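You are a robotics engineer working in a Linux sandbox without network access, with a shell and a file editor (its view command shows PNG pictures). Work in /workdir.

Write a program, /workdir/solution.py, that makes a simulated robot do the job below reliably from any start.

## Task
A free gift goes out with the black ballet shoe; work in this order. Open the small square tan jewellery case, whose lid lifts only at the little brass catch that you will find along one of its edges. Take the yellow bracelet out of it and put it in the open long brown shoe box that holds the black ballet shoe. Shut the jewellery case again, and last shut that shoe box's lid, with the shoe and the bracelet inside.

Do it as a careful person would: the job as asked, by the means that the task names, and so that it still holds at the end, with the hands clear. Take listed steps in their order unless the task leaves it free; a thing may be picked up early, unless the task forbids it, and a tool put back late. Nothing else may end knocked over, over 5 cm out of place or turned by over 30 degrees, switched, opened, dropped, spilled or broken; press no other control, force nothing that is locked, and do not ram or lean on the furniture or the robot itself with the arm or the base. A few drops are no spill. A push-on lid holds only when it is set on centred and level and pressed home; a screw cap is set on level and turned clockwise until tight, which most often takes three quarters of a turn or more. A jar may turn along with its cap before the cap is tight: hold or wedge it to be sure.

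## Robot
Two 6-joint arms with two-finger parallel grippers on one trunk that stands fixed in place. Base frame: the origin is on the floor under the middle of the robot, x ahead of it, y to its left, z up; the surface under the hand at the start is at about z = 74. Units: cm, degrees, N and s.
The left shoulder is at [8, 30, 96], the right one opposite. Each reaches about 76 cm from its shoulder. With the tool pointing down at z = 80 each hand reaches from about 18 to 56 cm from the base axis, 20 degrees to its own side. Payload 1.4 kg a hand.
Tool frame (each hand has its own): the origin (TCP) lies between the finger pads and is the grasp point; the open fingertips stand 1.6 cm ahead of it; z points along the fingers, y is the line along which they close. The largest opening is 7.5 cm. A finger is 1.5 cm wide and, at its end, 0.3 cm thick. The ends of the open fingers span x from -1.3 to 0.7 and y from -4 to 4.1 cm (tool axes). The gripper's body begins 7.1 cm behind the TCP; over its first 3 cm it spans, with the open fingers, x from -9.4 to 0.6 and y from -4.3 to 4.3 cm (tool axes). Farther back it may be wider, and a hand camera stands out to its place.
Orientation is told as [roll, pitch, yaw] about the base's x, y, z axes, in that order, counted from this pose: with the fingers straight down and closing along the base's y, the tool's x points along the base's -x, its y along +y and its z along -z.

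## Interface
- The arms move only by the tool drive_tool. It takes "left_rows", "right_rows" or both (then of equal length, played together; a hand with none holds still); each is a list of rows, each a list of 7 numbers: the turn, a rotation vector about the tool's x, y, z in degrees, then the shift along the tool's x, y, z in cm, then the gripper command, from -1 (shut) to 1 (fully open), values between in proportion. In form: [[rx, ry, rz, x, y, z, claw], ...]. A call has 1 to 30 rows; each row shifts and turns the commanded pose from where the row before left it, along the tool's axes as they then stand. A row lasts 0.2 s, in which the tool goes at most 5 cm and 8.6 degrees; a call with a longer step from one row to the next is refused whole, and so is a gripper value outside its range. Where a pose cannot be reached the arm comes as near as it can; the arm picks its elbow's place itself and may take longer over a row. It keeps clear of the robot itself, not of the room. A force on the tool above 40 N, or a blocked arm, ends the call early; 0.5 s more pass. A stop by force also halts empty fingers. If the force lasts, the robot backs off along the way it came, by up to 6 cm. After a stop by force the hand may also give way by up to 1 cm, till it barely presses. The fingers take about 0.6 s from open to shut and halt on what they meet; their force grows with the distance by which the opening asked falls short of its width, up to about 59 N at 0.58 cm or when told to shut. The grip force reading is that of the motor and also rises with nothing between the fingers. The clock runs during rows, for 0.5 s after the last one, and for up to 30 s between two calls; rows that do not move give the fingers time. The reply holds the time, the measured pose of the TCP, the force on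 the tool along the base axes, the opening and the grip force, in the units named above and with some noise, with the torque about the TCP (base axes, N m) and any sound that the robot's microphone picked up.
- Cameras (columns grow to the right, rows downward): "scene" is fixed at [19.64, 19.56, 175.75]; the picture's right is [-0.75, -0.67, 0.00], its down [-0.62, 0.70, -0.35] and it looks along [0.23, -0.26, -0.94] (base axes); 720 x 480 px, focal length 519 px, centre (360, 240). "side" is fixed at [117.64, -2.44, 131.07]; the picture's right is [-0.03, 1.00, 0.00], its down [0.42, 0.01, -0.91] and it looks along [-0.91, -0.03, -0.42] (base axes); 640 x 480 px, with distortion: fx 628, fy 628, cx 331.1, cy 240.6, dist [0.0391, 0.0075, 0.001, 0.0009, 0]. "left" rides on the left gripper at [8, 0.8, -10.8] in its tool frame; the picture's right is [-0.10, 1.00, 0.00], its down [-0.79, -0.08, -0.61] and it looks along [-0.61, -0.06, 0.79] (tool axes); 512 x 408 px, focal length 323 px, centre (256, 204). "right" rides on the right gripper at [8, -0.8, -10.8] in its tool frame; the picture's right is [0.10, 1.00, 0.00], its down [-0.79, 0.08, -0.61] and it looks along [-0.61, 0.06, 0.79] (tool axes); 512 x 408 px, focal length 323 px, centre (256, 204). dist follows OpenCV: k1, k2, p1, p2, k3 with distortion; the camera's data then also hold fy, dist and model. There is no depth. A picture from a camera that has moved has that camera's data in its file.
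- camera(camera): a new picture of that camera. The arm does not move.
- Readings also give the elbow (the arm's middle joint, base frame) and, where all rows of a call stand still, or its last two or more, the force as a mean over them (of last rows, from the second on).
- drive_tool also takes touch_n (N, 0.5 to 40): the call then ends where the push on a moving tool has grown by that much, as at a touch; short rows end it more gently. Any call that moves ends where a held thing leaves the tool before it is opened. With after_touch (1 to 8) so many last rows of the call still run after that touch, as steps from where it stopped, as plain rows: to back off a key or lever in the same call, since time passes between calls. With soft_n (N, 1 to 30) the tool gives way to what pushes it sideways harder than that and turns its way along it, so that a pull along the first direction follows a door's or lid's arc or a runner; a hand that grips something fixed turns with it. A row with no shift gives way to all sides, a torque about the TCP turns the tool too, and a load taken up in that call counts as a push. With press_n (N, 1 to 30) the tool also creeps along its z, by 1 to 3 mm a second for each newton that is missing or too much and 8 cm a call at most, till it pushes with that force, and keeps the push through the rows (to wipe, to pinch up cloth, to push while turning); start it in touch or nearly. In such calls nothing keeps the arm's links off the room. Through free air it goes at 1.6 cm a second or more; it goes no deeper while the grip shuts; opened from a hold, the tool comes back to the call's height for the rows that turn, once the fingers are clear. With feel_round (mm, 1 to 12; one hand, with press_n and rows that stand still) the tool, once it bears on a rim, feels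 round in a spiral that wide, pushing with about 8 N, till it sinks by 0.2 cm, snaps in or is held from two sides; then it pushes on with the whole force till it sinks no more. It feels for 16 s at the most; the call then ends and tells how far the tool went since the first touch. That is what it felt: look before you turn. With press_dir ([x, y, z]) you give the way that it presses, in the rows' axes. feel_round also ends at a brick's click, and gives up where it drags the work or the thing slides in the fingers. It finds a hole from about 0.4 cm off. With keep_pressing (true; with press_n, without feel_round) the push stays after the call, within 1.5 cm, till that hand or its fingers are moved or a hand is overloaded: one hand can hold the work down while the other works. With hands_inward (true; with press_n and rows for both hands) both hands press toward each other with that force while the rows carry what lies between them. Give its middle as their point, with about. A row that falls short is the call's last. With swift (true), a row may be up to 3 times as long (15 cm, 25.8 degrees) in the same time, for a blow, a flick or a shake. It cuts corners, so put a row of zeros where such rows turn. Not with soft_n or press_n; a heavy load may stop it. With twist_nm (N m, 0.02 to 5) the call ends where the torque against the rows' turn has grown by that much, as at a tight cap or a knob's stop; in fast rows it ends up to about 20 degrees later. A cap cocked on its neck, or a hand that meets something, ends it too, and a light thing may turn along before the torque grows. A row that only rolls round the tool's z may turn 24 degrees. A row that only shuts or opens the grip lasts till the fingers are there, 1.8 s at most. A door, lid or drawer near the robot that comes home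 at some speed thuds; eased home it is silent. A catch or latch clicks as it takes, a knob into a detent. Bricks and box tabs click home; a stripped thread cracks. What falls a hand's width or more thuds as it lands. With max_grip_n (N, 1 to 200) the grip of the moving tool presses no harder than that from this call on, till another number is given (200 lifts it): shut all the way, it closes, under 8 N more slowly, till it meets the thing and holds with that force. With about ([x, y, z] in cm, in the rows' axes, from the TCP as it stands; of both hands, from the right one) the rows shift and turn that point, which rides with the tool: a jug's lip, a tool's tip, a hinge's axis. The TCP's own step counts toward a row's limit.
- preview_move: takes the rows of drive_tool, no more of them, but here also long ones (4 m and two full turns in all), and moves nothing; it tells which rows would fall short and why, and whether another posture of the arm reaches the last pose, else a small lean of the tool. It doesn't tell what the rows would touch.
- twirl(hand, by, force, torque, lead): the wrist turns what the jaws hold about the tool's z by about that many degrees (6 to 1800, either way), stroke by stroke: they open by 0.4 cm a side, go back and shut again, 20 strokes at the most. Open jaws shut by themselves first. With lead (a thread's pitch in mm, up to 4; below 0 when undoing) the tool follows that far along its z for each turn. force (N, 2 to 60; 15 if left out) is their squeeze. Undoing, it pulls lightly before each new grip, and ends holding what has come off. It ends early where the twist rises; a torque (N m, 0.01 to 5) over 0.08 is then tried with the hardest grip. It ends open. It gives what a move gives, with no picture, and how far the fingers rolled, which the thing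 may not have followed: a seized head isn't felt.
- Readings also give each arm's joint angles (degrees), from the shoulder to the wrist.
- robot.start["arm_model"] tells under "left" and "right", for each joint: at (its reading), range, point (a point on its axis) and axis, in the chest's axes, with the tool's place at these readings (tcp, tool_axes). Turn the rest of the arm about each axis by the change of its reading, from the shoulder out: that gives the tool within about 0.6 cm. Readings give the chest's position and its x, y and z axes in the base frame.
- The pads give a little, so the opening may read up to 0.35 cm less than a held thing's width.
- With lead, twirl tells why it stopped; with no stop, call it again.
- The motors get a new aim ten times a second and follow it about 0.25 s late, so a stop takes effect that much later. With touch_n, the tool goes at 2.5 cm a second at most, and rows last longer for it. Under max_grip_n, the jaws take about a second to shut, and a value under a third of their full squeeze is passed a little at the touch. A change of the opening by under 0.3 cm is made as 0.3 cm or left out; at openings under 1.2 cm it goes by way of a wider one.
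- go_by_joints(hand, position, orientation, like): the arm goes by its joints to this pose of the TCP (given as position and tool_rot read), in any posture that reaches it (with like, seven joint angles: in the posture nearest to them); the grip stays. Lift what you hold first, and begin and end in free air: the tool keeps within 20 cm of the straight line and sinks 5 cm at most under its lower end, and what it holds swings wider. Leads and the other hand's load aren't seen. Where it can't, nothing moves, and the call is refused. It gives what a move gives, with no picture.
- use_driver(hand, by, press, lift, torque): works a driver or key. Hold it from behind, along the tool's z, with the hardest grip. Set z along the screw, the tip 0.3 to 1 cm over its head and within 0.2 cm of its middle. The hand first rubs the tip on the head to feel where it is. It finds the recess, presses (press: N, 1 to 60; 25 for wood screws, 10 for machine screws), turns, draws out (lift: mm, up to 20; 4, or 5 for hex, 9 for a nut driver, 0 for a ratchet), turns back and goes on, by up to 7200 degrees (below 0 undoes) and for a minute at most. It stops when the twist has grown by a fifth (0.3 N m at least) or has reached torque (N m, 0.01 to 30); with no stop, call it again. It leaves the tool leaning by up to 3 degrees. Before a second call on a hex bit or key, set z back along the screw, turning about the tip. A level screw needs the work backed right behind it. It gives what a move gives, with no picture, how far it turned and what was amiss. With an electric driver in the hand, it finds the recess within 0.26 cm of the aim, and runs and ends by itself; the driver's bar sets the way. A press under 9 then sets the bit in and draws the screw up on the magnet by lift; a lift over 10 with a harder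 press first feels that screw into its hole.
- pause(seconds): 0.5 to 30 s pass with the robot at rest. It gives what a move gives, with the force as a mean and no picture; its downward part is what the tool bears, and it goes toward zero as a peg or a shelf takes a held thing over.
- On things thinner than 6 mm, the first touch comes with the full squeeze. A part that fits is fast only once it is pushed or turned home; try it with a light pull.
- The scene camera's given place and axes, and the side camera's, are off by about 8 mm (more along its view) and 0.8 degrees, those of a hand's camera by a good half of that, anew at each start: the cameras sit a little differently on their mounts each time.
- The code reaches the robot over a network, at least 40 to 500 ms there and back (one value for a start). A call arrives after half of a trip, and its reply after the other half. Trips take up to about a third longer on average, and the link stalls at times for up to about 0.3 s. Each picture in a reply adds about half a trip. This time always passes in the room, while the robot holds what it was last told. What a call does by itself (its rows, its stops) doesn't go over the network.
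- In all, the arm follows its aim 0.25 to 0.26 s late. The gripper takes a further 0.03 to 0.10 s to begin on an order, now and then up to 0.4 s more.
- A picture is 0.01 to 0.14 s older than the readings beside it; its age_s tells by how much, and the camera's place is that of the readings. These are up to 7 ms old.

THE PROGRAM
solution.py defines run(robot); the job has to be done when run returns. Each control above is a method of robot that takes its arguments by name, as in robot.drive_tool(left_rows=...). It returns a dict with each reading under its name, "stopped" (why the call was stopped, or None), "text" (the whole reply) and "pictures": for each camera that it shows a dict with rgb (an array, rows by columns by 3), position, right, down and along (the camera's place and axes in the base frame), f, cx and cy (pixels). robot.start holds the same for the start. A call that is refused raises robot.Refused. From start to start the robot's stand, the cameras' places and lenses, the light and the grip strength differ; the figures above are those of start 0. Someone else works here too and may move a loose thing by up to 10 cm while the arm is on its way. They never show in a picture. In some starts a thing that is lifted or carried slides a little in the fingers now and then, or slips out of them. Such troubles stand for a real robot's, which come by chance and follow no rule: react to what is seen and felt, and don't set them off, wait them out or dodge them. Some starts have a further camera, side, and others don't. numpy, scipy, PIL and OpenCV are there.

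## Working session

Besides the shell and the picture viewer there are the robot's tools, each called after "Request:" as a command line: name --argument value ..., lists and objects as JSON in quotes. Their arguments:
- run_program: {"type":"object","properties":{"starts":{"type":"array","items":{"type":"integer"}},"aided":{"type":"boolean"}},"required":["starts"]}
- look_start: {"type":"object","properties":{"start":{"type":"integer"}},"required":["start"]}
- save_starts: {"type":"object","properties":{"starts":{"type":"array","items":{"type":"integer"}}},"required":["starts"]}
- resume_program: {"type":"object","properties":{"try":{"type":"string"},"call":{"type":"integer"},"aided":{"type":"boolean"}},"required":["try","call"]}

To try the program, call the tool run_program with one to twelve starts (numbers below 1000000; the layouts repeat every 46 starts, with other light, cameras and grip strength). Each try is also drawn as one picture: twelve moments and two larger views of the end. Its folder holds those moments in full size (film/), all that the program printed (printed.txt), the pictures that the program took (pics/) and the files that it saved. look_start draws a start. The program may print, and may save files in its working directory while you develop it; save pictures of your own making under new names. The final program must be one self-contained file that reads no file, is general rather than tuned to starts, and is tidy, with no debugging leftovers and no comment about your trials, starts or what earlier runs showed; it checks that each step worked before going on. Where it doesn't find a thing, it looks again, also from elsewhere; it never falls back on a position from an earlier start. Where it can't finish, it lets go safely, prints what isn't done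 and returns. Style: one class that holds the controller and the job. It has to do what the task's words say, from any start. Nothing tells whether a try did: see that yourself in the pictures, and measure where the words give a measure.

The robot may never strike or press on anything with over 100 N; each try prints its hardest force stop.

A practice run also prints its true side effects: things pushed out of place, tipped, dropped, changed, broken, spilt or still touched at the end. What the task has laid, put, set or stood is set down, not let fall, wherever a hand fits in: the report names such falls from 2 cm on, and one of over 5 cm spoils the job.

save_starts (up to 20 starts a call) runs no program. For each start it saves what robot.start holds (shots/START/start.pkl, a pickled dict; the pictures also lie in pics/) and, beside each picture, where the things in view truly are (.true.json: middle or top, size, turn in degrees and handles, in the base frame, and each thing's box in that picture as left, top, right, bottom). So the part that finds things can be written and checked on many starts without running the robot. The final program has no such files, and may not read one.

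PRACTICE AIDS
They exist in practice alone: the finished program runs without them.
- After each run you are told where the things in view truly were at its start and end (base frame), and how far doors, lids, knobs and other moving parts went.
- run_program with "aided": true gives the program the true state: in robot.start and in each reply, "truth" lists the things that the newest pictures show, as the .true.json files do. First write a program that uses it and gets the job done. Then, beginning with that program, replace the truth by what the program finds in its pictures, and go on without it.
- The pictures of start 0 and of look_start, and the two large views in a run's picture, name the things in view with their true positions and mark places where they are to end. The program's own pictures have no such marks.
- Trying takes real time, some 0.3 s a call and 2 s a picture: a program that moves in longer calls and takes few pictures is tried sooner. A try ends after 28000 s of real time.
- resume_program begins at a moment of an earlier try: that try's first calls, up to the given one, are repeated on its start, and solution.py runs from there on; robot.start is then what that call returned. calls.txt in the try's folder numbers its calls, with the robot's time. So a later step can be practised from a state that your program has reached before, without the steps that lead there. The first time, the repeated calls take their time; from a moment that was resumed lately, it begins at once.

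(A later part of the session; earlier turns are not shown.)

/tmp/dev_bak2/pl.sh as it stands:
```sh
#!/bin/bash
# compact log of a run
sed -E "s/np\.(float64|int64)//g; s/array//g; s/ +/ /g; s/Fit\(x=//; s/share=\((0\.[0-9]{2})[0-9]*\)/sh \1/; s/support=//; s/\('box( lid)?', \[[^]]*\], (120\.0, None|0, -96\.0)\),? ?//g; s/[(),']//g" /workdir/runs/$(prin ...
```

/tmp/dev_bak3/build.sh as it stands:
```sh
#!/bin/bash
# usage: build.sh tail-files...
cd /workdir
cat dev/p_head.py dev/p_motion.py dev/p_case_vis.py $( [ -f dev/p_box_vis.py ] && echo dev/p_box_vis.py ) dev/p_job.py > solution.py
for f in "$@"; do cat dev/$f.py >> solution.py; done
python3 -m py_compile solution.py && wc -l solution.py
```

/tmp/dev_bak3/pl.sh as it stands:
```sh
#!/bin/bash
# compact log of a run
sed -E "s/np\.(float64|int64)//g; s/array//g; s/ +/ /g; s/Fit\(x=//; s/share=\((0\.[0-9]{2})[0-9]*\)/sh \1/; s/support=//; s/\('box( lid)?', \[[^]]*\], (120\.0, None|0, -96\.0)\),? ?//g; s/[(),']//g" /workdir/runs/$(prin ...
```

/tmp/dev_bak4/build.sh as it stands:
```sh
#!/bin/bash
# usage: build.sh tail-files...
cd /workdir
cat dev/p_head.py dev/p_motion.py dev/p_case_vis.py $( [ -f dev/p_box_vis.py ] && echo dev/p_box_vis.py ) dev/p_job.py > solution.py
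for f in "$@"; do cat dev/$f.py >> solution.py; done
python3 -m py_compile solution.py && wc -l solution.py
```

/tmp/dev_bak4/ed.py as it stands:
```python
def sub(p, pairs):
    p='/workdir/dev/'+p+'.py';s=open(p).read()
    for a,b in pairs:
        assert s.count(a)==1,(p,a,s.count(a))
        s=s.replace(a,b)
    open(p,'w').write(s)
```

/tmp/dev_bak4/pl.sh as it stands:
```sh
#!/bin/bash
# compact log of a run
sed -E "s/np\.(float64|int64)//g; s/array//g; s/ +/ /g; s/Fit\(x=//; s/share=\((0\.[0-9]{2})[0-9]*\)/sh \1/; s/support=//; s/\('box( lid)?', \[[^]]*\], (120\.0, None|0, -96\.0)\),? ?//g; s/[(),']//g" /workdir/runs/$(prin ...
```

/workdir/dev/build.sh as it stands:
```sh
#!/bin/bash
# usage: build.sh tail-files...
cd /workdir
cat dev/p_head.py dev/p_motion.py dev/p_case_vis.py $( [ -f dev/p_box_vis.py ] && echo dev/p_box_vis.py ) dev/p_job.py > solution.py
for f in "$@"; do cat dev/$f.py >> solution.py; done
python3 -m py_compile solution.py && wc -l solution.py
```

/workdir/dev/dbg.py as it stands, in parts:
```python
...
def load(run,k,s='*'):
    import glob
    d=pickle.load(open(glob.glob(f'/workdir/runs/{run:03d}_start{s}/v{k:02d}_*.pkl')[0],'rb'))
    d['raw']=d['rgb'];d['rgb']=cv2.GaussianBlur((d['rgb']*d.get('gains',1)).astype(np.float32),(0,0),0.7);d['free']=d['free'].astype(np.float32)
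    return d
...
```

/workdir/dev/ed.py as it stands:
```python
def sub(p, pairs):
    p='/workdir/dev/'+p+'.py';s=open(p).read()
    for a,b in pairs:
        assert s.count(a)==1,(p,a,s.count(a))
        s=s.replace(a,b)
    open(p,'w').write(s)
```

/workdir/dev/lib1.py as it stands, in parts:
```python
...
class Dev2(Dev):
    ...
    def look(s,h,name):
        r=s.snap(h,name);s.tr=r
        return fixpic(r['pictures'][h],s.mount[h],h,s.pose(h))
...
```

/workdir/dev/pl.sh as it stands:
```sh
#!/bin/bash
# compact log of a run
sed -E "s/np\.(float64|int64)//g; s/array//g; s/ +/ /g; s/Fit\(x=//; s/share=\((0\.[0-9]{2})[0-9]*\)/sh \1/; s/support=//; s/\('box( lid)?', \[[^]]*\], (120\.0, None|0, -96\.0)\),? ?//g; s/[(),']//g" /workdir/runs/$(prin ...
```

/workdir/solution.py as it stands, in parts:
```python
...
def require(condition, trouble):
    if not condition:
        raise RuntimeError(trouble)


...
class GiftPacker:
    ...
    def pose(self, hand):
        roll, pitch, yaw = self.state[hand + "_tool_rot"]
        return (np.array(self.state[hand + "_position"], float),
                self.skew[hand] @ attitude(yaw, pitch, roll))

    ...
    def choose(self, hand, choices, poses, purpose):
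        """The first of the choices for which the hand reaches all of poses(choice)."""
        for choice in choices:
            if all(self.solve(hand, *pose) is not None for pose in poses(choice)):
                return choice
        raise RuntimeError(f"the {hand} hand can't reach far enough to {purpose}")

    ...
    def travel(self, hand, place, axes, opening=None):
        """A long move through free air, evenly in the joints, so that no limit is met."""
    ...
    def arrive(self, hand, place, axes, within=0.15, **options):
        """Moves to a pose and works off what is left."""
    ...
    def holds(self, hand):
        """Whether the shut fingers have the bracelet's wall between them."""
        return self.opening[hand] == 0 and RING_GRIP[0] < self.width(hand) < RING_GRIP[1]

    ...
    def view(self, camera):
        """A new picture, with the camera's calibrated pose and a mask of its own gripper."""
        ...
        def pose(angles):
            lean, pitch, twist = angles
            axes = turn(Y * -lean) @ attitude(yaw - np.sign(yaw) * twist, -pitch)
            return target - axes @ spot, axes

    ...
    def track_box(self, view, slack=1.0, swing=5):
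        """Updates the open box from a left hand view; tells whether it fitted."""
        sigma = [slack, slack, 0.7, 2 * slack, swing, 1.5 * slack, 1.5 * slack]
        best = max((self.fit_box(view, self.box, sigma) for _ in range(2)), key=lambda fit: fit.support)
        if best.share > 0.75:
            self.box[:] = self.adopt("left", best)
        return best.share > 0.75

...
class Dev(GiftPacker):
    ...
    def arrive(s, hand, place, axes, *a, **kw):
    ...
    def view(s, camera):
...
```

```bash
cd /workdir; cp /tmp/final_v1.py solution.py; dev/pl.sh 22 122 | sed -n '/== set_down/,/== bracelet_in_box/p' | cut -c1-200 | head -110; python3 -c "
import pickle;s=pickle.load(open('shots/1/start.pkl','rb'));print(s['arm_model']['left']['range'])"
```

```text
== set_down
 -> choose 20
 #69 t128.1 l [ 54.6 20.2 102.3] err [ 0.1 -0.2 0.3] 0.5 F [ 0. -0. -0.] w 0.66 47.1 
 #70 t129.1 l [ 54.5 20.4 101.6] err [-0. 0.1 -0.4] 0.9 F [-3. -0. -1.] w 0.66 46.9 [ 6.5 46.4 0. 32.2 78.1 77.6 5.6]
 #71 arrive l x2 [ 54.4 20.32 102.17] err [-0.09 0. 0.18] w 0.66
 VIEW 20 #72 left [case lid [52.8 -8.1 81.6] 99.1 None bracelet [54.3 20.2 98.4] 76 -11.0 case [52.9 -15.1 75.4] 0 1.0]
 -> fit_box [ 48.17 20.56 74.89 173.95 120.76 0.36 1.23] sh 0.90 47.75
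 -> fit_box [ 48.17 20.57 74.89 173.95 120.86 0.39 1.24] sh 0.90 47.75
 -> track_box True
 #73 t132.5 l [ 56.3 20. 103.4] err [ 0.8 -0.1 0.7] 2.9 F [ 2. -1. 0.] w 0.66 46.4 [ 6.7 52.3 0. 17.7 81.8 77.2 5.5]
 #74 t133.6 l [ 56. 20. 101.9] err [ 0.5 -0.2 -0.8] 0.2 F [ 1. -1. -0.] w 0.66 46.5 [ 6.7 52.8 0. 19.9 81.8 77.1 5.4]
 #75 t134.7 l [ 56.2 20.1 103.4] err [ 0.8 -0. 0.8] 2.9 F [-1. -0. -3.] w 0.66 46.9 [ 6.5 52.7 0. 16.6 82.5 77.1 5.1]
 #76 arrive l x4 [ 55.64 19.97 102.45] err [ 0.16 -0.15 -0.21] w 0.66
 #77 t137.6 l [52.1 18.9 92.1] err [-3.2 0.6 -0.2] 6.0 F [ 9. -0. 2.] w 0.66 47.0 [ 8.6 37.8 0. 68.6 53.9 77.7 7.3]
 #77 arrive l x1 [52.07 18.94 92.11] err [-3.21 0.63 -0.21] w 0.66
Trouble: the left hand didnt get to its place
== back_off
== park
 #78 t139.2 l [50.9 19.8 97.3] err [ 0. -0.1 0.3] 0.1 F [ 8. -2. 1.] w 0.66 46.8 
 #79 t140.7 r [ 38.1 -15.2 108.1] err [ 0. -0.1 -0.1] 0.2 F [-1. 2. -5.] w 2.57 0.1 
 #80 t143.7 l [ 29.7 32. 107.9] err [-0.3 0. -0.1] 0.6 F [ 2. -1. 1.] w 0.66 46.5 
 #81 t146.2 r [ 30.1 -31.8 107.9] err [ 0.1 0.1 -0.1] 0.1 F [-0. 1. -2.] w 2.57 0.0 
== move_bracelet
== check_box
 -> choose 0 10 0
 #82 t148.2 l [ 35. 21.8 106.8] err [ 0.2 -0.1 -0.3] 0.6 F [-6. 3. -5.] w 0.66 47.2 
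 VIEW 21 #83 left [case lid [52.8 -8.1 81.6] 99.1 None bracelet [35.6 22.1 103.7] 86 -9.0 case [52.9 -15.1 75.4] 0 1.0]
 -> fit_box [ 47.  21.2  74.23 173.87 124.3  0.76 -0.78] sh 0.95 94.0
 -> fit_box [ 47.  21.2  74.23 173.87 124.3  0.76 -0.78] sh 0.95 94.0
 -> track_box True
== set_down
 -> choose 20
 #84 t152.1 l [ 54.6 20.7 102.3] err [ 0.3 -0. 0.3] 0.8 F [-12. 1. -5.] w 0.66 46.7 
 #85 t153.1 l [ 54. 20.9 101.3] err [-0.3 0.1 -0.7] 1.4 F [ 1. -1. -2.] w 0.66 46.9 [ 5.7 43. 0. 39. 74.8 76.2 4.8]
 #86 t154.2 l [ 54.4 20.7 102.4] err [ 0.1 -0.1 0.4] 1.0 F [-8. -0. -4.] w 0.66 46.2 [ 5.6 42.8 0. 37.4 74.4 75.5 4.7]
 #87 arrive l x3 [ 54.09 20.65 102.15] err [-0.21 -0.1 0.15] w 0.66
 VIEW 22 #88 left [case lid [52.8 -8.1 81.6] 99.1 None bracelet [54.1 20.4 98.4] 75 -12.0 ]
 -> fit_box [ 48.01 21.47 75.18 173.16 122.54 -0.26 0.35] sh 0.92 49.0
 -> fit_box [ 48.01 21.47 75.18 173.16 122.54 -0.26 0.35] sh 0.92 49.0
 -> track_box True
 #89 t157.5 l [ 56. 20.9 103. ] err [ 0.7 -0.1 0. ] 2.2 F [-4. -0. -2.] w 0.66 46.9 [ 5.5 51.6 0. 19.8 81.8 75.8 3.7]
 TEXT [left hand out of reach approached as far as the arm can: row 1 row 1: joint 4 at its end 1 is at the shoulder; short by 0.6 cm and 3.0 degrees]
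 #90 t158.6 l [ 56. 20.9 103. ] err [ 0.7 -0.1 0. ] 2.2 F [-2. 0. -2.] w 0.66 46.6 [ 5.4 51.6 0. 19.8 81.8 75.8 3.7]
 #91 t159.6 l [ 56.2 20.9 103. ] err [ 0.9 -0.1 0. ] 2.4 F [ 0. -0. -1.] w 0.66 46.3 [ 5.4 52.1 0. 19. 81.8 75.8 3.7]
 #92 t160.7 l [ 55.6 20.9 102.6] err [ 0.3 -0. -0.3] 0.9 F [ 5. -1. -0.] w 0.66 46.1 [ 5.4 51.1 0. 21.4 82. 75.8 3.7]
 #92 arrive l x4 [ 55.61 20.89 102.6 ] err [ 0.3 -0.04 -0.34] w 0.66
 #93 t162.5 l [52.8 19.5 92.7] err [-2.3 0.4 0.1] 4.2 F [4. 0. 1.] w 0.66 46.5 [ 7.5 38.1 0. 66.8 54.2 76.5 5.1]
 #93 arrive l x1 [52.8 19.53 92.74] err [-2.29 0.41 0.14] w 0.66
Trouble: the left hand didnt get to its place
== back_off
== park
 #94 t164.0 l [51.4 20.4 97.5] err [-0.1 -0.1 0. ] 0.3 F [-1. -1. -4.] w 0.66 46.9 
 #95 t167.0 l [ 30. 32.1 108.3] err [0.1 0.1 0.3] 0.4 F [ 3. -2. 0.] w 0.66 46.7 
== move_bracelet
== check_box
 -> choose 0 20 0
 #96 t168.9 l [ 30.8 23.4 104.2] err [ 0.1 0. -0.4] 0.8 F [-1. 1. 0.] w 0.66 46.1 
 VIEW 23 #97 left [case lid [52.8 -8.1 81.6] 99.1 None bracelet [31.7 23.8 101.0] 85 -9.0 case [52.9 -15.1 75.4] 0 1.0]
 -> fit_box [ 47.07 20.37 75.23 173.9  120.99 -1.63 -1.25] sh 0.80 93.0
 -> fit_box [ 47.07 20.37 75.22 173.9  120.99 -1.63 -1.24] sh 0.80 95.0
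 -> track_box True
== set_down
 -> choose 25
 #98 t173.5 l [ 54.1 20. 103.4] err [-0. 0. 0.5] 1.1 F [-12. 1. -6.] w 0.66 47.1 
 #99 arrive l x1 [ 54.09 19.91 102.89] err [-0.08 -0.02 0.01] w 0.66
 VIEW 24 #100 left [case lid [52.8 -8.1 81.6] 99.1 None bracelet [54.7 19.6 99.2] 77 -10.0 ]
 -> fit_box [ 47.67 21.07 75.27 173.54 120.65 0.05 0.6 ] sh 0.96 47.5
 -> fit_box [ 47.67 21.07 75.27 173.54 120.64 0.04 0.6 ] sh 0.96 47.5
 -> track_box True
 #101 arrive l x1 [ 54.78 20.66 102.91] err [ 0.01 0.08 -0.02] w 0.66
 #102 arrive l x1 [54.57 18.75 92.34] err [ 0.01 -0.02 -0.25] w 0.66
 VIEW 25 #103 left [case lid [52.8 -8.1 81.6] 99.1 None bracelet [55.6 18.5 88.9] 77 -10.0 ]
 -> fit_box [ 47.15 20.9  74.86 173.69 120.79 -0.05 0.52] sh 0.96 52.5
 -> fit_box [ 47.15 20.9  74.86 173.69 120.79 -0.05 0.52] sh 0.96 52.5
 -> track_box True
 #106 arrive l x3 [53.98 18.65 92.3 ] err [-0.07 0.03 0.13] w 0.66
 #107 arrive l x1 [54.14 17.71 86.82] err [0.19 0.04 0.06] w 0.66
 VIEW 26 #108 left [case lid [52.8 -8.1 81.6] 99.1 None bracelet [55.2 17.6 83.4] 77 -10.0 case [52.9 -15.1 75.4] 0 1.0]
 -> fit_box [ 47.01 20.9  74.85 173.49 120.92 0.63 0.44] sh 0.95 39.5
 -> fit_box [ 47.01 20.91 74.85 173.49 120.92 0.63 0.44] sh 0.95 39.5
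 -> track_box True
 #109 t186.6 l [53.6 17.6 86.2] err [-0.2 -0.1 -0.6] 0.8 F [5. 1. 1.] w 0.66 46.3 [10.3 35.5 0. 88.4 26. 79.4 9. ]
 #110 arrive l x2 [53.87 17.82 86.98] err [0.08 0.17 0.23] w 0.66
 #111 t190.5 l [53.7 16.6 81.8] err [ 0. -0.2 0.2] 0.7 F [-0. 1. 2.] w 0.66 46.4 
 #112 t192.8 PRESS l [53.9 16.5 80.9] err [ 0.2 -0.1 -0.9] 0.3 F [-1. 1. 4.] w 0.66 45.8 
 #113 t194.7 l [53.7 16.6 80.3] err [-0.2 0. -0.6] 0.8 F [-3. 2. 1.] w 1.87 0.1 
 #114 t196.5 l [53.8 16.9 83.7] err [ 0.1 -0.2 -0.1] 0.5 F [ 0. -0. -3.] w 1.87 0.2 
 #115 t198.3 l [53.9 19. 94.1] err [-0.1 0.2 0.4] 0.4 F [-8. 0. -2.] w 1.87 0.0 
== bracelet_in_box
[[-148.0, 173.0], [-88.0, 118.0], [0.0, 0.0], [2.0, 175.0], [-88.0, 88.0], [2.0, 178.0], [-118.0, 118.0]]
```

```bash
cd /workdir/dev; python3 - <<'E'
from ed import sub
sub('p_job',[('''        lean = self.choose("left", range(10, 41, 5), lambda lean: [pose(lean, 0), pose(lean, 22)], "lower the bracelet")
        self.travel("left", *pose(lean, 22))
        for height in (22, 11.5, 6):
            self.arrive("left", *pose(lean, height), within=0.3)
            require(self.holds("left"), "the bracelet slipped out of the left hand")
            require(self.track_box(self.view("left")), "the shoe box has moved")
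            self.arrive("left", *pose(lean, height), within=0.3)
''','''        def look():
            require(self.holds("left"), "the bracelet slipped out of the left hand")
            require(self.track_box(self.view("left")), "the shoe box has moved")

        lean = self.choose("left", range(10, 41, 5), lambda lean: [pose(lean, 0), pose(lean, 23)], "lower the bracelet")
        self.travel("left", *pose(lean, 22))
        look()
        for height in (11.5, 6):
            self.arrive("left", *pose(lean, height), within=0.3)
            look()
            self.arrive("left", *pose(lean, height), within=0.3)
''')])
E
cd ..; dev/build.sh; awk 'length>120' solution.py
cat > /tmp/m.py <<'E'
import cv2,glob,sys,numpy as np
ims=[]
for d in sorted(glob.glob(f'/workdir/runs/{int(sys.argv[1]):03d}_start*')):
    f=sorted(glob.glob(d+'/pics/*_left.png'))[-3]
    im=cv2.imread(f)[0:260,130:430].copy(); cv2.putText(im,d.split('start')[1],(4,20),0,.7,(0,255,0),2); ims.append(im)
while len(ims)%4: ims.append(ims[0]*0)
cv2.imwrite('/tmp/o.png',np.vstack([np.hstack(ims[i:i+4]) for i in range(0,len(ims),4)]))
E
python3 /tmp/m.py 21
```

```text
1196 solution.py
```

View /tmp/o.png

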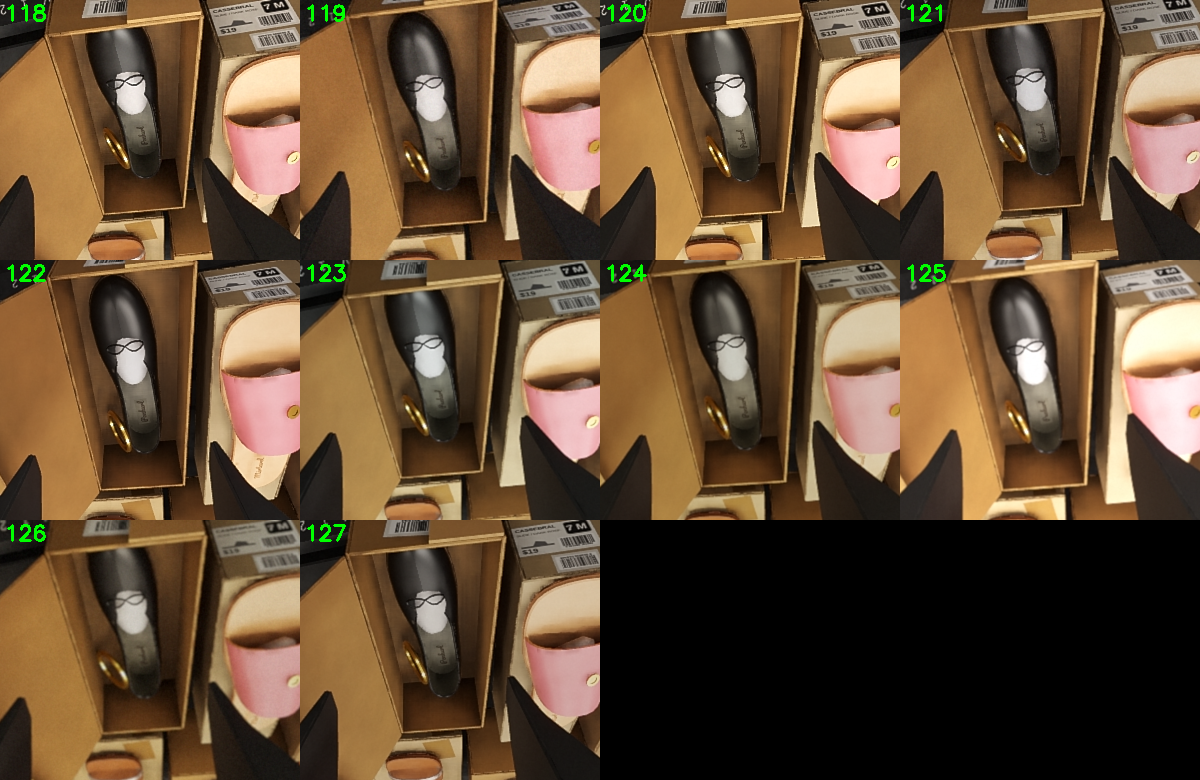

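Request:
run_program --starts '[122,128,129,130,131,132,133,134,135,136,137,138]'

```text
start 122: the program ran to its end; ended at 221 s after 112 calls; force stops 0; side effects: none; picture: runs/023_start122/film.png
truly, at the start (base frame, cm): jewelry case lid middle [53.0, -15.1, 78.0], turned to -0.0 degrees (shut 0.0, open 100.0); long shoe box top [46.9, 21.2, 74.3], turned -96.0 degrees; long shoe box lid middle [46.0, 11.4, 90.6], turned to 120.0 degrees (shut 0.0, open 150.0); slide sandal middle [49.9, 35.4, 87.5], turned -91.0 degrees; narrow shoe box lid middle [52.3, 35.6, 84.2], turned to -0.0 degrees (shut 0.0, open 150.0); long shoe box middle [46.1, 21.3, 79.1], turned -96.0 degrees; ballet shoe middle [46.9, 20.9, 77.4], turned -90.0 degrees; narrow shoe box middle [52.3, 34.9, 79.1], turned -93.0 degrees; jewelry case middle [53.0, -15.0, 75.4], turned 0.0 degrees; sneaker middle [54.3, 49.9, 92.8], turned -87.0 degrees; small carton lid middle [55.8, 53.2, 86.8], turned to -0.0 degrees (shut 0.0, open 150.0); small carton middle [55.8, 54.0, 80.3], turned -89.0 degrees; UV shoe sanitizer start key middle [69.4, -42.0, 79.6], slid to -0.0 (shut 0.0, open 0.5); ballet shoe middle [62.0, 62.6, 90.9], turned -88.0 degrees; jewelled sandal middle [79.2, 12.5, 86.7], turned -96.0 degrees; worn shoe box lid middle [78.0, 10.2, 84.2], turned to -0.0 degrees (shut 0.0, open 150.0)
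truly, at the end (base frame, cm): jewelry case lid middle [52.8, -15.2, 78.0], turned to -0.0 degrees (shut 0.0, open 100.0); long shoe box top [46.9, 21.2, 74.3], turned -95.0 degrees; long shoe box lid middle [47.0, 21.9, 84.3], turned to -0.0 degrees (shut 0.0, open 150.0); jewelry case middle [52.8, -15.1, 75.4], turned -1.0 degrees; UV shoe sanitizer start key middle [69.4, -42.0, 79.6], slid to -0.0 (shut 0.0, open 0.5); slide sandal middle [49.9, 35.4, 87.5], turned -91.0 degrees; long shoe box middle [46.1, 21.3, 79.1], turned -95.0 degrees; narrow shoe box lid middle [52.3, 35.6, 84.2], turned to -0.0 degrees (shut 0.0, open 150.0); ballet shoe middle [46.9, 20.9, 77.4], turned -90.0 degrees; narrow shoe box middle [52.3, 34.9, 79.1], turned -93.0 degrees; wash dish middle [85.0, -17.0, 76.3], turned -90.0 degrees; UV shoe sanitizer middle [88.2, -36.0, 81.7], turned -90.0 degrees; sneaker middle [54.3, 49.9, 92.8], turned -87.0 degrees; UV shoe sanitizer lid middle [91.8, -36.0, 90.4], turned to -0.0 degrees (shut 0.0, open 105.0); worn shoe box lid middle [78.0, 10.2, 84.2], turned to -0.0 degrees (shut 0.0, open 150.0); small carton lid middle [55.8, 53.2, 86.8], turned to -0.0 degrees (shut 0.0, open 150.0)
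truly, parts that move: jewelry case lid turns from 0 (shut) to 100 (open) degrees: -0 at the start, -0 to 96.3 on the way, -0 at the end; long shoe box lid turns from 0 (shut) to 150 (open) degrees: 120 at the start, -0 to 120.1 on the way, -0 at the end; narrow shoe box lid turns from 0 (shut) to 150 (open) degrees: -0 at the start, -0 to -0 on the way, -0 at the end; small carton lid turns from 0 (shut) to 150 (open) degrees: -0 at the start, -0 to -0 on the way, -0 at the end; UV shoe sanitizer start key slides from 0 (shut) to 5 (open) mm: -0 at the start, -0 to -0 on the way, -0 at the end; worn shoe box lid turns from 0 (shut) to 150 (open) degrees: -0 at the start, -0 to -0 on the way, -0 at the end; UV shoe sanitizer lid turns from 0 (shut) to 105 (open) degrees: -0 at the start, -0 to -0 on the way, -0 at the end
Done: the bracelet is in the shoe box, and both lids are shut.

start 128: the program ran to its end; ended at 188 s after 108 calls; force stops 0; side effects: none; picture: runs/023_start128/film.png
truly, at the start (base frame, cm): jewelry case lid middle [53.0, -20.1, 78.0], turned to -0.0 degrees (shut 0.0, open 100.0); long shoe box top [46.9, 16.2, 74.3], turned -96.0 degrees; long shoe box lid middle [46.0, 6.4, 90.6], turned to 120.0 degrees (shut 0.0, open 150.0); slide sandal middle [49.9, 30.4, 87.5], turned -91.0 degrees; narrow shoe box lid middle [52.3, 30.6, 84.2], turned to -0.0 degrees (shut 0.0, open 150.0); narrow shoe box middle [52.3, 29.9, 79.1], turned -93.0 degrees; long shoe box middle [46.1, 16.3, 79.1], turned -96.0 degrees; ballet shoe middle [46.9, 15.9, 77.4], turned -90.0 degrees; jewelry case middle [53.0, -20.0, 75.4], turned 0.0 degrees; sneaker middle [54.3, 44.9, 92.8], turned -87.0 degrees; small carton lid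 middle [55.8, 48.2, 86.8], turned to -0.0 degrees (shut 0.0, open 150.0); small carton middle [55.8, 49.0, 80.3], turned -89.0 degrees; UV shoe sanitizer start key middle [69.4, -47.0, 79.6], slid to -0.0 (shut 0.0, open 0.5); ballet shoe middle [62.0, 57.6, 90.9], turned -88.0 degrees; jewelled sandal middle [79.2, 7.5, 86.7], turned -96.0 degrees
truly, at the end (base frame, cm): jewelry case lid middle [52.9, -20.2, 78.0], turned to -0.0 degrees (shut 0.0, open 100.0); long shoe box lid middle [47.0, 16.9, 84.3], turned to -0.0 degrees (shut 0.0, open 150.0); jewelry case middle [52.9, -20.1, 75.4], turned 1.0 degrees; slide sandal middle [49.9, 30.4, 87.5], turned -91.0 degrees; long shoe box middle [46.1, 16.3, 79.1], turned -96.0 degrees; ballet shoe middle [46.9, 15.9, 77.4], turned -90.0 degrees; narrow shoe box lid middle [52.3, 30.6, 84.2], turned to -0.0 degrees (shut 0.0, open 150.0); narrow shoe box middle [52.3, 29.9, 79.1], turned -93.0 degrees; wash dish middle [85.0, -22.0, 76.3], turned -90.0 degrees; UV shoe sanitizer middle [88.2, -41.0, 81.7], turned -90.0 degrees; sneaker middle [54.3, 44.9, 92.8], turned -87.0 degrees; UV shoe sanitizer lid middle [91.8, -41.0, 90.4], turned to -0.0 degrees (shut 0.0, open 105.0); worn shoe box lid middle [78.0, 5.2, 84.2], turned to -0.0 degrees (shut 0.0, open 150.0); small carton lid middle [55.8, 48.2, 86.8], turned to -0.0 degrees (shut 0.0, open 150.0); jewelled sandal middle [79.2, 7.5, 86.7], turned -96.0 degrees
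truly, parts that move: jewelry case lid turns from 0 (shut) to 100 (open) degrees: -0 at the start, -0 to 99 on the way, -0 at the end; long shoe box lid turns from 0 (shut) to 150 (open) degrees: 120 at the start, -0 to 120.1 on the way, -0 at the end; narrow shoe box lid turns from 0 (shut) to 150 (open) degrees: -0 at the start, -0 to -0 on the way, -0 at the end; small carton lid turns from 0 (shut) to 150 (open) degrees: -0 at the start, -0 to -0 on the way, -0 at the end; UV shoe sanitizer start key slides from 0 (shut) to 5 (open) mm: -0 at the start, -0 to -0 on the way, -0 at the end; worn shoe box lid turns from 0 (shut) to 150 (open) degrees: -0 at the start, -0 to -0 on the way, -0 at the end; UV shoe sanitizer lid turns from 0 (shut) to 105 (open) degrees: -0 at the start, -0 to -0 on the way, -0 at the end
Done: the bracelet is in the shoe box, and both lids are shut.

start 129: the program ran to its end; ended at 219 s after 116 calls; force stops 0; side effects: none; picture: runs/023_start129/film.png
truly, at the start (base frame, cm): jewelry case lid middle [53.0, -20.1, 78.0], turned to -0.0 degrees (shut 0.0, open 100.0); long shoe box top [46.9, 16.2, 74.3], turned -96.0 degrees; long shoe box lid middle [46.0, 6.4, 90.6], turned to 120.0 degrees (shut 0.0, open 150.0); slide sandal middle [49.9, 30.4, 87.5], turned -91.0 degrees; narrow shoe box lid middle [52.3, 30.6, 84.2], turned to -0.0 degrees (shut 0.0, open 150.0); narrow shoe box middle [52.3, 29.9, 79.1], turned -93.0 degrees; long shoe box middle [46.1, 16.3, 79.1], turned -96.0 degrees; ballet shoe middle [46.9, 15.9, 77.4], turned -90.0 degrees; jewelry case middle [53.0, -20.0, 75.4], turned 0.0 degrees; sneaker middle [54.3, 44.9, 92.8], turned -87.0 degrees; small carton lid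 middle [55.8, 48.2, 86.8], turned to -0.0 degrees (shut 0.0, open 150.0); small carton middle [55.8, 49.0, 80.3], turned -89.0 degrees; ballet shoe middle [62.0, 57.6, 90.9], turned -88.0 degrees; jewelled sandal middle [79.2, 7.5, 86.7], turned -96.0 degrees
truly, at the end (base frame, cm): jewelry case lid middle [53.0, -20.5, 78.0], turned to -0.0 degrees (shut 0.0, open 100.0); long shoe box lid middle [47.0, 16.9, 84.3], turned to -0.0 degrees (shut 0.0, open 150.0); jewelry case middle [53.0, -20.5, 75.4], turned 1.0 degrees; slide sandal middle [49.9, 30.4, 87.5], turned -91.0 degrees; long shoe box middle [46.1, 16.3, 79.1], turned -95.0 degrees; narrow shoe box lid middle [52.3, 30.6, 84.2], turned to -0.0 degrees (shut 0.0, open 150.0); ballet shoe middle [46.9, 15.9, 77.4], turned -90.0 degrees; narrow shoe box middle [52.3, 29.9, 79.1], turned -93.0 degrees; sneaker middle [54.3, 44.9, 92.8], turned -87.0 degrees; wash dish middle [85.0, -22.0, 76.3], turned -90.0 degrees; UV shoe sanitizer middle [88.2, -41.0, 81.7], turned -90.0 degrees; small carton lid middle [55.8, 48.2, 86.8], turned to -0.0 degrees (shut 0.0, open 150.0); worn shoe box lid middle [78.0, 5.2, 84.2], turned to -0.0 degrees (shut 0.0, open 150.0); UV shoe sanitizer lid middle [91.8, -41.0, 90.4], turned to -0.0 degrees (shut 0.0, open 105.0); jewelled sandal middle [79.2, 7.5, 86.7], turned -96.0 degrees
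truly, parts that move: jewelry case lid turns from 0 (shut) to 100 (open) degrees: -0 at the start, -0 to 99.5 on the way, -0 at the end; long shoe box lid turns from 0 (shut) to 150 (open) degrees: 120 at the start, -0 to 120.1 on the way, -0 at the end; narrow shoe box lid turns from 0 (shut) to 150 (open) degrees: -0 at the start, -0 to -0 on the way, -0 at the end; small carton lid turns from 0 (shut) to 150 (open) degrees: -0 at the start, -0 to -0 on the way, -0 at the end; worn shoe box lid turns from 0 (shut) to 150 (open) degrees: -0 at the start, -0 to -0 on the way, -0 at the end; UV shoe sanitizer lid turns from 0 (shut) to 105 (open) degrees: -0 at the start, -0 to -0 on the way, -0 at the end; UV shoe sanitizer start key slides from 0 (shut) to 5 (open) mm: -0 at the start, -0 to -0 on the way, -0 at the end
Done: the bracelet is in the shoe box, and both lids are shut.

start 130: the program ran to its end; ended at 207 s after 121 calls; force stops 0; side effects: none; picture: runs/023_start130/film.png
truly, at the start (base frame, cm): jewelry case lid middle [53.0, -20.1, 78.0], turned to -0.0 degrees (shut 0.0, open 100.0); long shoe box top [46.9, 16.2, 74.3], turned -96.0 degrees; long shoe box lid middle [46.0, 6.4, 90.6], turned to 120.0 degrees (shut 0.0, open 150.0); slide sandal middle [49.9, 30.4, 87.5], turned -91.0 degrees; narrow shoe box lid middle [52.3, 30.6, 84.2], turned to -0.0 degrees (shut 0.0, open 150.0); narrow shoe box middle [52.3, 29.9, 79.1], turned -93.0 degrees; long shoe box middle [46.1, 16.3, 79.1], turned -96.0 degrees; ballet shoe middle [46.9, 15.9, 77.4], turned -90.0 degrees; jewelry case middle [53.0, -20.0, 75.4], turned 0.0 degrees; sneaker middle [54.3, 44.9, 92.8], turned -87.0 degrees; small carton lid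 middle [55.8, 48.2, 86.8], turned to -0.0 degrees (shut 0.0, open 150.0); small carton middle [55.8, 49.0, 80.3], turned -89.0 degrees; ballet shoe middle [62.0, 57.6, 90.9], turned -88.0 degrees; UV shoe sanitizer start key middle [69.4, -47.0, 79.6], slid to -0.0 (shut 0.0, open 0.5); jewelled sandal middle [79.2, 7.5, 86.7], turned -96.0 degrees
truly, at the end (base frame, cm): jewelry case lid middle [53.4, -20.2, 78.0], turned to -0.0 degrees (shut 0.0, open 100.0); long shoe box lid middle [47.0, 16.9, 84.3], turned to -0.0 degrees (shut 0.0, open 150.0); jewelry case middle [53.4, -20.1, 75.4], turned 2.0 degrees; slide sandal middle [49.9, 30.4, 87.5], turned -91.0 degrees; long shoe box middle [46.1, 16.3, 79.1], turned -95.0 degrees; narrow shoe box lid middle [52.3, 30.6, 84.2], turned to -0.0 degrees (shut 0.0, open 150.0); UV shoe sanitizer start key middle [69.4, -47.0, 79.6], slid to -0.0 (shut 0.0, open 0.5); ballet shoe middle [46.9, 16.0, 77.4], turned -90.0 degrees; narrow shoe box middle [52.3, 29.9, 79.1], turned -93.0 degrees; sneaker middle [54.3, 44.9, 92.8], turned -87.0 degrees; wash dish middle [85.0, -22.0, 76.3], turned -90.0 degrees; UV shoe sanitizer middle [88.2, -41.0, 81.7], turned -90.0 degrees; worn shoe box lid middle [78.0, 5.2, 84.2], turned to -0.0 degrees (shut 0.0, open 150.0); small carton lid middle [55.8, 48.2, 86.8], turned to -0.0 degrees (shut 0.0, open 150.0); jewelled sandal middle [79.2, 7.5, 86.7], turned -96.0 degrees; UV shoe sanitizer lid middle [91.8, -41.0, 90.4], turned to -0.0 degrees (shut 0.0, open 105.0)
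truly, parts that move: jewelry case lid turns from 0 (shut) to 100 (open) degrees: -0 at the start, -0 to 88.8 on the way, -0 at the end; long shoe box lid turns from 0 (shut) to 150 (open) degrees: 120 at the start, -0 to 120.1 on the way, -0 at the end; narrow shoe box lid turns from 0 (shut) to 150 (open) degrees: -0 at the start, -0 to -0 on the way, -0 at the end; small carton lid turns from 0 (shut) to 150 (open) degrees: -0 at the start, -0 to -0 on the way, -0 at the end; UV shoe sanitizer start key slides from 0 (shut) to 5 (open) mm: -0 at the start, -0 to -0 on the way, -0 at the end; worn shoe box lid turns from 0 (shut) to 150 (open) degrees: -0 at the start, -0 to -0 on the way, -0 at the end; UV shoe sanitizer lid turns from 0 (shut) to 105 (open) degrees: -0 at the start, -0 to -0 on the way, -0 at the end; tall shoe box lid turns from 0 (shut) to 150 (open) degrees: -0 at the start, -0 to -0 on the way, -0 at the end
Done: the bracelet is in the shoe box, and both lids are shut.

start 131: the program ran to its end; ended at 227 s after 108 calls; force stops 0; side effects: none; picture: runs/023_start131/film.png
truly, at the start (base frame, cm): jewelry case lid middle [53.0, -20.1, 78.0], turned to -0.0 degrees (shut 0.0, open 100.0); long shoe box top [46.9, 16.2, 74.3], turned -96.0 degrees; long shoe box lid middle [46.0, 6.4, 90.6], turned to 120.0 degrees (shut 0.0, open 150.0); slide sandal middle [49.9, 30.4, 87.5], turned -91.0 degrees; narrow shoe box lid middle [52.3, 30.6, 84.2], turned to -0.0 degrees (shut 0.0, open 150.0); narrow shoe box middle [52.3, 29.9, 79.1], turned -93.0 degrees; long shoe box middle [46.1, 16.3, 79.1], turned -96.0 degrees; ballet shoe middle [46.9, 15.9, 77.4], turned -90.0 degrees; jewelry case middle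 [53.0, -20.0, 75.4], turned 0.0 degrees; sneaker middle [54.3, 44.9, 92.8], turned -87.0 degrees; small carton lid middle [55.8, 48.2, 86.8], turned to -0.0 degrees (shut 0.0, open 150.0); small carton middle [55.8, 49.0, 80.3], turned -89.0 degrees; UV shoe sanitizer start key middle [69.4, -47.0, 79.6], slid to -0.0 (shut 0.0, open 0.5); jewelled sandal middle [79.2, 7.5, 86.7], turned -96.0 degrees
truly, at the end (base frame, cm): jewelry case lid middle [53.0, -20.2, 78.0], turned to -0.0 degrees (shut 0.0, open 100.0); long shoe box lid middle [47.0, 16.9, 84.3], turned to -0.0 degrees (shut 0.0, open 150.0); jewelry case middle [53.0, -20.1, 75.4], turned 1.0 degrees; UV shoe sanitizer start key middle [69.4, -47.0, 79.6], slid to -0.0 (shut 0.0, open 0.5); slide sandal middle [49.9, 30.4, 87.5], turned -91.0 degrees; long shoe box middle [46.1, 16.3, 79.1], turned -95.0 degrees; narrow shoe box lid middle [52.3, 30.6, 84.2], turned to -0.0 degrees (shut 0.0, open 150.0); ballet shoe middle [46.9, 15.9, 77.4], turned -90.0 degrees; wash dish middle [85.0, -22.0, 76.3], turned -90.0 degrees; narrow shoe box middle [52.3, 29.9, 79.1], turned -93.0 degrees; UV shoe sanitizer middle [88.2, -41.0, 81.7], turned -90.0 degrees; sneaker middle [54.3, 44.9, 92.8], turned -87.0 degrees; UV shoe sanitizer lid middle [91.8, -41.0, 90.4], turned to -0.0 degrees (shut 0.0, open 105.0); worn shoe box lid middle [78.0, 5.2, 84.2], turned to -0.0 degrees (shut 0.0, open 150.0); small carton lid middle [55.8, 48.2, 86.8], turned to -0.0 degrees (shut 0.0, open 150.0); jewelled sandal middle [79.2, 7.5, 86.7], turned -96.0 degrees
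truly, parts that move: jewelry case lid turns from 0 (shut) to 100 (open) degrees: -0 at the start, -0 to 93.9 on the way, -0 at the end; long shoe box lid turns from 0 (shut) to 150 (open) degrees: 120 at the start, -0 to 120.1 on the way, -0 at the end; narrow shoe box lid turns from 0 (shut) to 150 (open) degrees: -0 at the start, -0 to -0 on the way, -0 at the end; small carton lid turns from 0 (shut) to 150 (open) degrees: -0 at the start, -0 to -0 on the way, -0 at the end; UV shoe sanitizer start key slides from 0 (shut) to 5 (open) mm: -0 at the start, -0 to -0 on the way, -0 at the end; UV shoe sanitizer lid turns from 0 (shut) to 105 (open) degrees: -0 at the start, -0 to -0 on the way, -0 at the end; worn shoe box lid turns from 0 (shut) to 150 (open) degrees: -0 at the start, -0 to -0 on the way, -0 at the end
Done: the bracelet is in the shoe box, and both lids are shut.

start 132: the program ran to its end; ended at 213 s after 117 calls; force stops 0; side effects: none; picture: runs/023_start132/film.png
truly, at the start (base frame, cm): jewelry case lid middle [53.0, -20.1, 78.0], turned to -0.0 degrees (shut 0.0, open 100.0); long shoe box top [46.9, 16.2, 74.3], turned -96.0 degrees; long shoe box lid middle [46.0, 6.4, 90.6], turned to 120.0 degrees (shut 0.0, open 150.0); slide sandal middle [49.9, 30.4, 87.5], turned -91.0 degrees; narrow shoe box lid middle [52.3, 30.6, 84.2], turned to -0.0 degrees (shut 0.0, open 150.0); narrow shoe box middle [52.3, 29.9, 79.1], turned -93.0 degrees; long shoe box middle [46.1, 16.3, 79.1], turned -96.0 degrees; ballet shoe middle [46.9, 15.9, 77.4], turned -90.0 degrees; jewelry case middle [53.0, -20.0, 75.4], turned 0.0 degrees; sneaker middle [54.3, 44.9, 92.8], turned -87.0 degrees; small carton lid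 middle [55.8, 48.2, 86.8], turned to -0.0 degrees (shut 0.0, open 150.0); small carton middle [55.8, 49.0, 80.3], turned -89.0 degrees; ballet shoe middle [62.0, 57.6, 90.9], turned -88.0 degrees; UV shoe sanitizer start key middle [69.4, -47.0, 79.6], slid to -0.0 (shut 0.0, open 0.5); jewelled sandal middle [79.2, 7.5, 86.7], turned -96.0 degrees
truly, at the end (base frame, cm): jewelry case lid middle [53.6, -19.6, 78.0], turned to -0.0 degrees (shut 0.0, open 100.0); long shoe box top [46.9, 16.2, 74.3], turned -95.0 degrees; long shoe box lid middle [47.0, 16.9, 84.3], turned to -0.0 degrees (shut 0.0, open 150.0); jewelry case middle [53.6, -19.5, 75.4], turned 1.0 degrees; slide sandal middle [49.9, 30.4, 87.5], turned -91.0 degrees; long shoe box middle [46.1, 16.3, 79.1], turned -95.0 degrees; narrow shoe box lid middle [52.3, 30.6, 84.2], turned to -0.0 degrees (shut 0.0, open 150.0); ballet shoe middle [46.9, 16.0, 77.4], turned -90.0 degrees; UV shoe sanitizer start key middle [69.4, -47.0, 79.6], slid to -0.0 (shut 0.0, open 0.5); narrow shoe box middle [52.3, 29.9, 79.1], turned -93.0 degrees; wash dish middle [85.0, -22.0, 76.3], turned -90.0 degrees; sneaker middle [54.3, 44.9, 92.8], turned -87.0 degrees; UV shoe sanitizer middle [88.2, -41.0, 81.7], turned -90.0 degrees; worn shoe box lid middle [78.0, 5.2, 84.2], turned to -0.0 degrees (shut 0.0, open 150.0); jewelled sandal middle [79.2, 7.5, 86.7], turned -96.0 degrees; small carton lid middle [55.8, 48.2, 86.8], turned to -0.0 degrees (shut 0.0, open 150.0)
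truly, parts that move: jewelry case lid turns from 0 (shut) to 100 (open) degrees: -0 at the start, -0 to 90.8 on the way, -0 at the end; long shoe box lid turns from 0 (shut) to 150 (open) degrees: 120 at the start, -0 to 120.1 on the way, -0 at the end; narrow shoe box lid turns from 0 (shut) to 150 (open) degrees: -0 at the start, -0 to -0 on the way, -0 at the end; small carton lid turns from 0 (shut) to 150 (open) degrees: -0 at the start, -0 to -0 on the way, -0 at the end; UV shoe sanitizer start key slides from 0 (shut) to 5 (open) mm: -0 at the start, -0 to -0 on the way, -0 at the end; worn shoe box lid turns from 0 (shut) to 150 (open) degrees: -0 at the start, -0 to -0 on the way, -0 at the end; UV shoe sanitizer lid turns from 0 (shut) to 105 (open) degrees: -0 at the start, -0 to -0 on the way, -0 at the end
Done: the bracelet is in the shoe box, and both lids are shut.

start 133: the program ran to its end; ended at 187 s after 114 calls; force stops 0; side effects: none; picture: runs/023_start133/film.png
truly, at the start (base frame, cm): jewelry case lid middle [53.0, -20.1, 78.0], turned to -0.0 degrees (shut 0.0, open 100.0); long shoe box top [46.9, 16.2, 74.3], turned -96.0 degrees; long shoe box lid middle [46.0, 6.4, 90.6], turned to 120.0 degrees (shut 0.0, open 150.0); slide sandal middle [49.9, 30.4, 87.5], turned -91.0 degrees; narrow shoe box lid middle [52.3, 30.6, 84.2], turned to -0.0 degrees (shut 0.0, open 150.0); narrow shoe box middle [52.3, 29.9, 79.1], turned -93.0 degrees; long shoe box middle [46.1, 16.3, 79.1], turned -96.0 degrees; ballet shoe middle [46.9, 15.9, 77.4], turned -90.0 degrees; jewelry case middle [53.0, -20.0, 75.4], turned 0.0 degrees; sneaker middle [54.3, 44.9, 92.8], turned -87.0 degrees; small carton lid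 middle [55.8, 48.2, 86.8], turned to -0.0 degrees (shut 0.0, open 150.0); small carton middle [55.8, 49.0, 80.3], turned -89.0 degrees; UV shoe sanitizer start key middle [69.4, -47.0, 79.6], slid to -0.0 (shut 0.0, open 0.5); jewelled sandal middle [79.2, 7.5, 86.7], turned -96.0 degrees
truly, at the end (base frame, cm): jewelry case lid middle [52.7, -19.9, 78.0], turned to -0.0 degrees (shut 0.0, open 100.0); long shoe box top [46.9, 16.2, 74.3], turned -96.0 degrees; long shoe box lid middle [47.0, 16.9, 84.3], turned to -0.0 degrees (shut 0.0, open 150.0); jewelry case middle [52.7, -19.8, 75.4], turned -1.0 degrees; slide sandal middle [49.9, 30.4, 87.5], turned -91.0 degrees; long shoe box middle [46.1, 16.3, 79.1], turned -96.0 degrees; ballet shoe middle [46.9, 15.9, 77.4], turned -90.0 degrees; narrow shoe box lid middle [52.3, 30.6, 84.2], turned to -0.0 degrees (shut 0.0, open 150.0); narrow shoe box middle [52.3, 29.9, 79.1], turned -93.0 degrees; wash dish middle [85.0, -22.0, 76.3], turned -90.0 degrees; UV shoe sanitizer middle [88.2, -41.0, 81.7], turned -90.0 degrees; sneaker middle [54.3, 44.9, 92.8], turned -87.0 degrees; UV shoe sanitizer lid middle [91.8, -41.0, 90.4], turned to -0.0 degrees (shut 0.0, open 105.0); worn shoe box lid middle [78.0, 5.2, 84.2], turned to -0.0 degrees (shut 0.0, open 150.0); small carton lid middle [55.8, 48.2, 86.8], turned to -0.0 degrees (shut 0.0, open 150.0); jewelled sandal middle [79.2, 7.5, 86.7], turned -96.0 degrees
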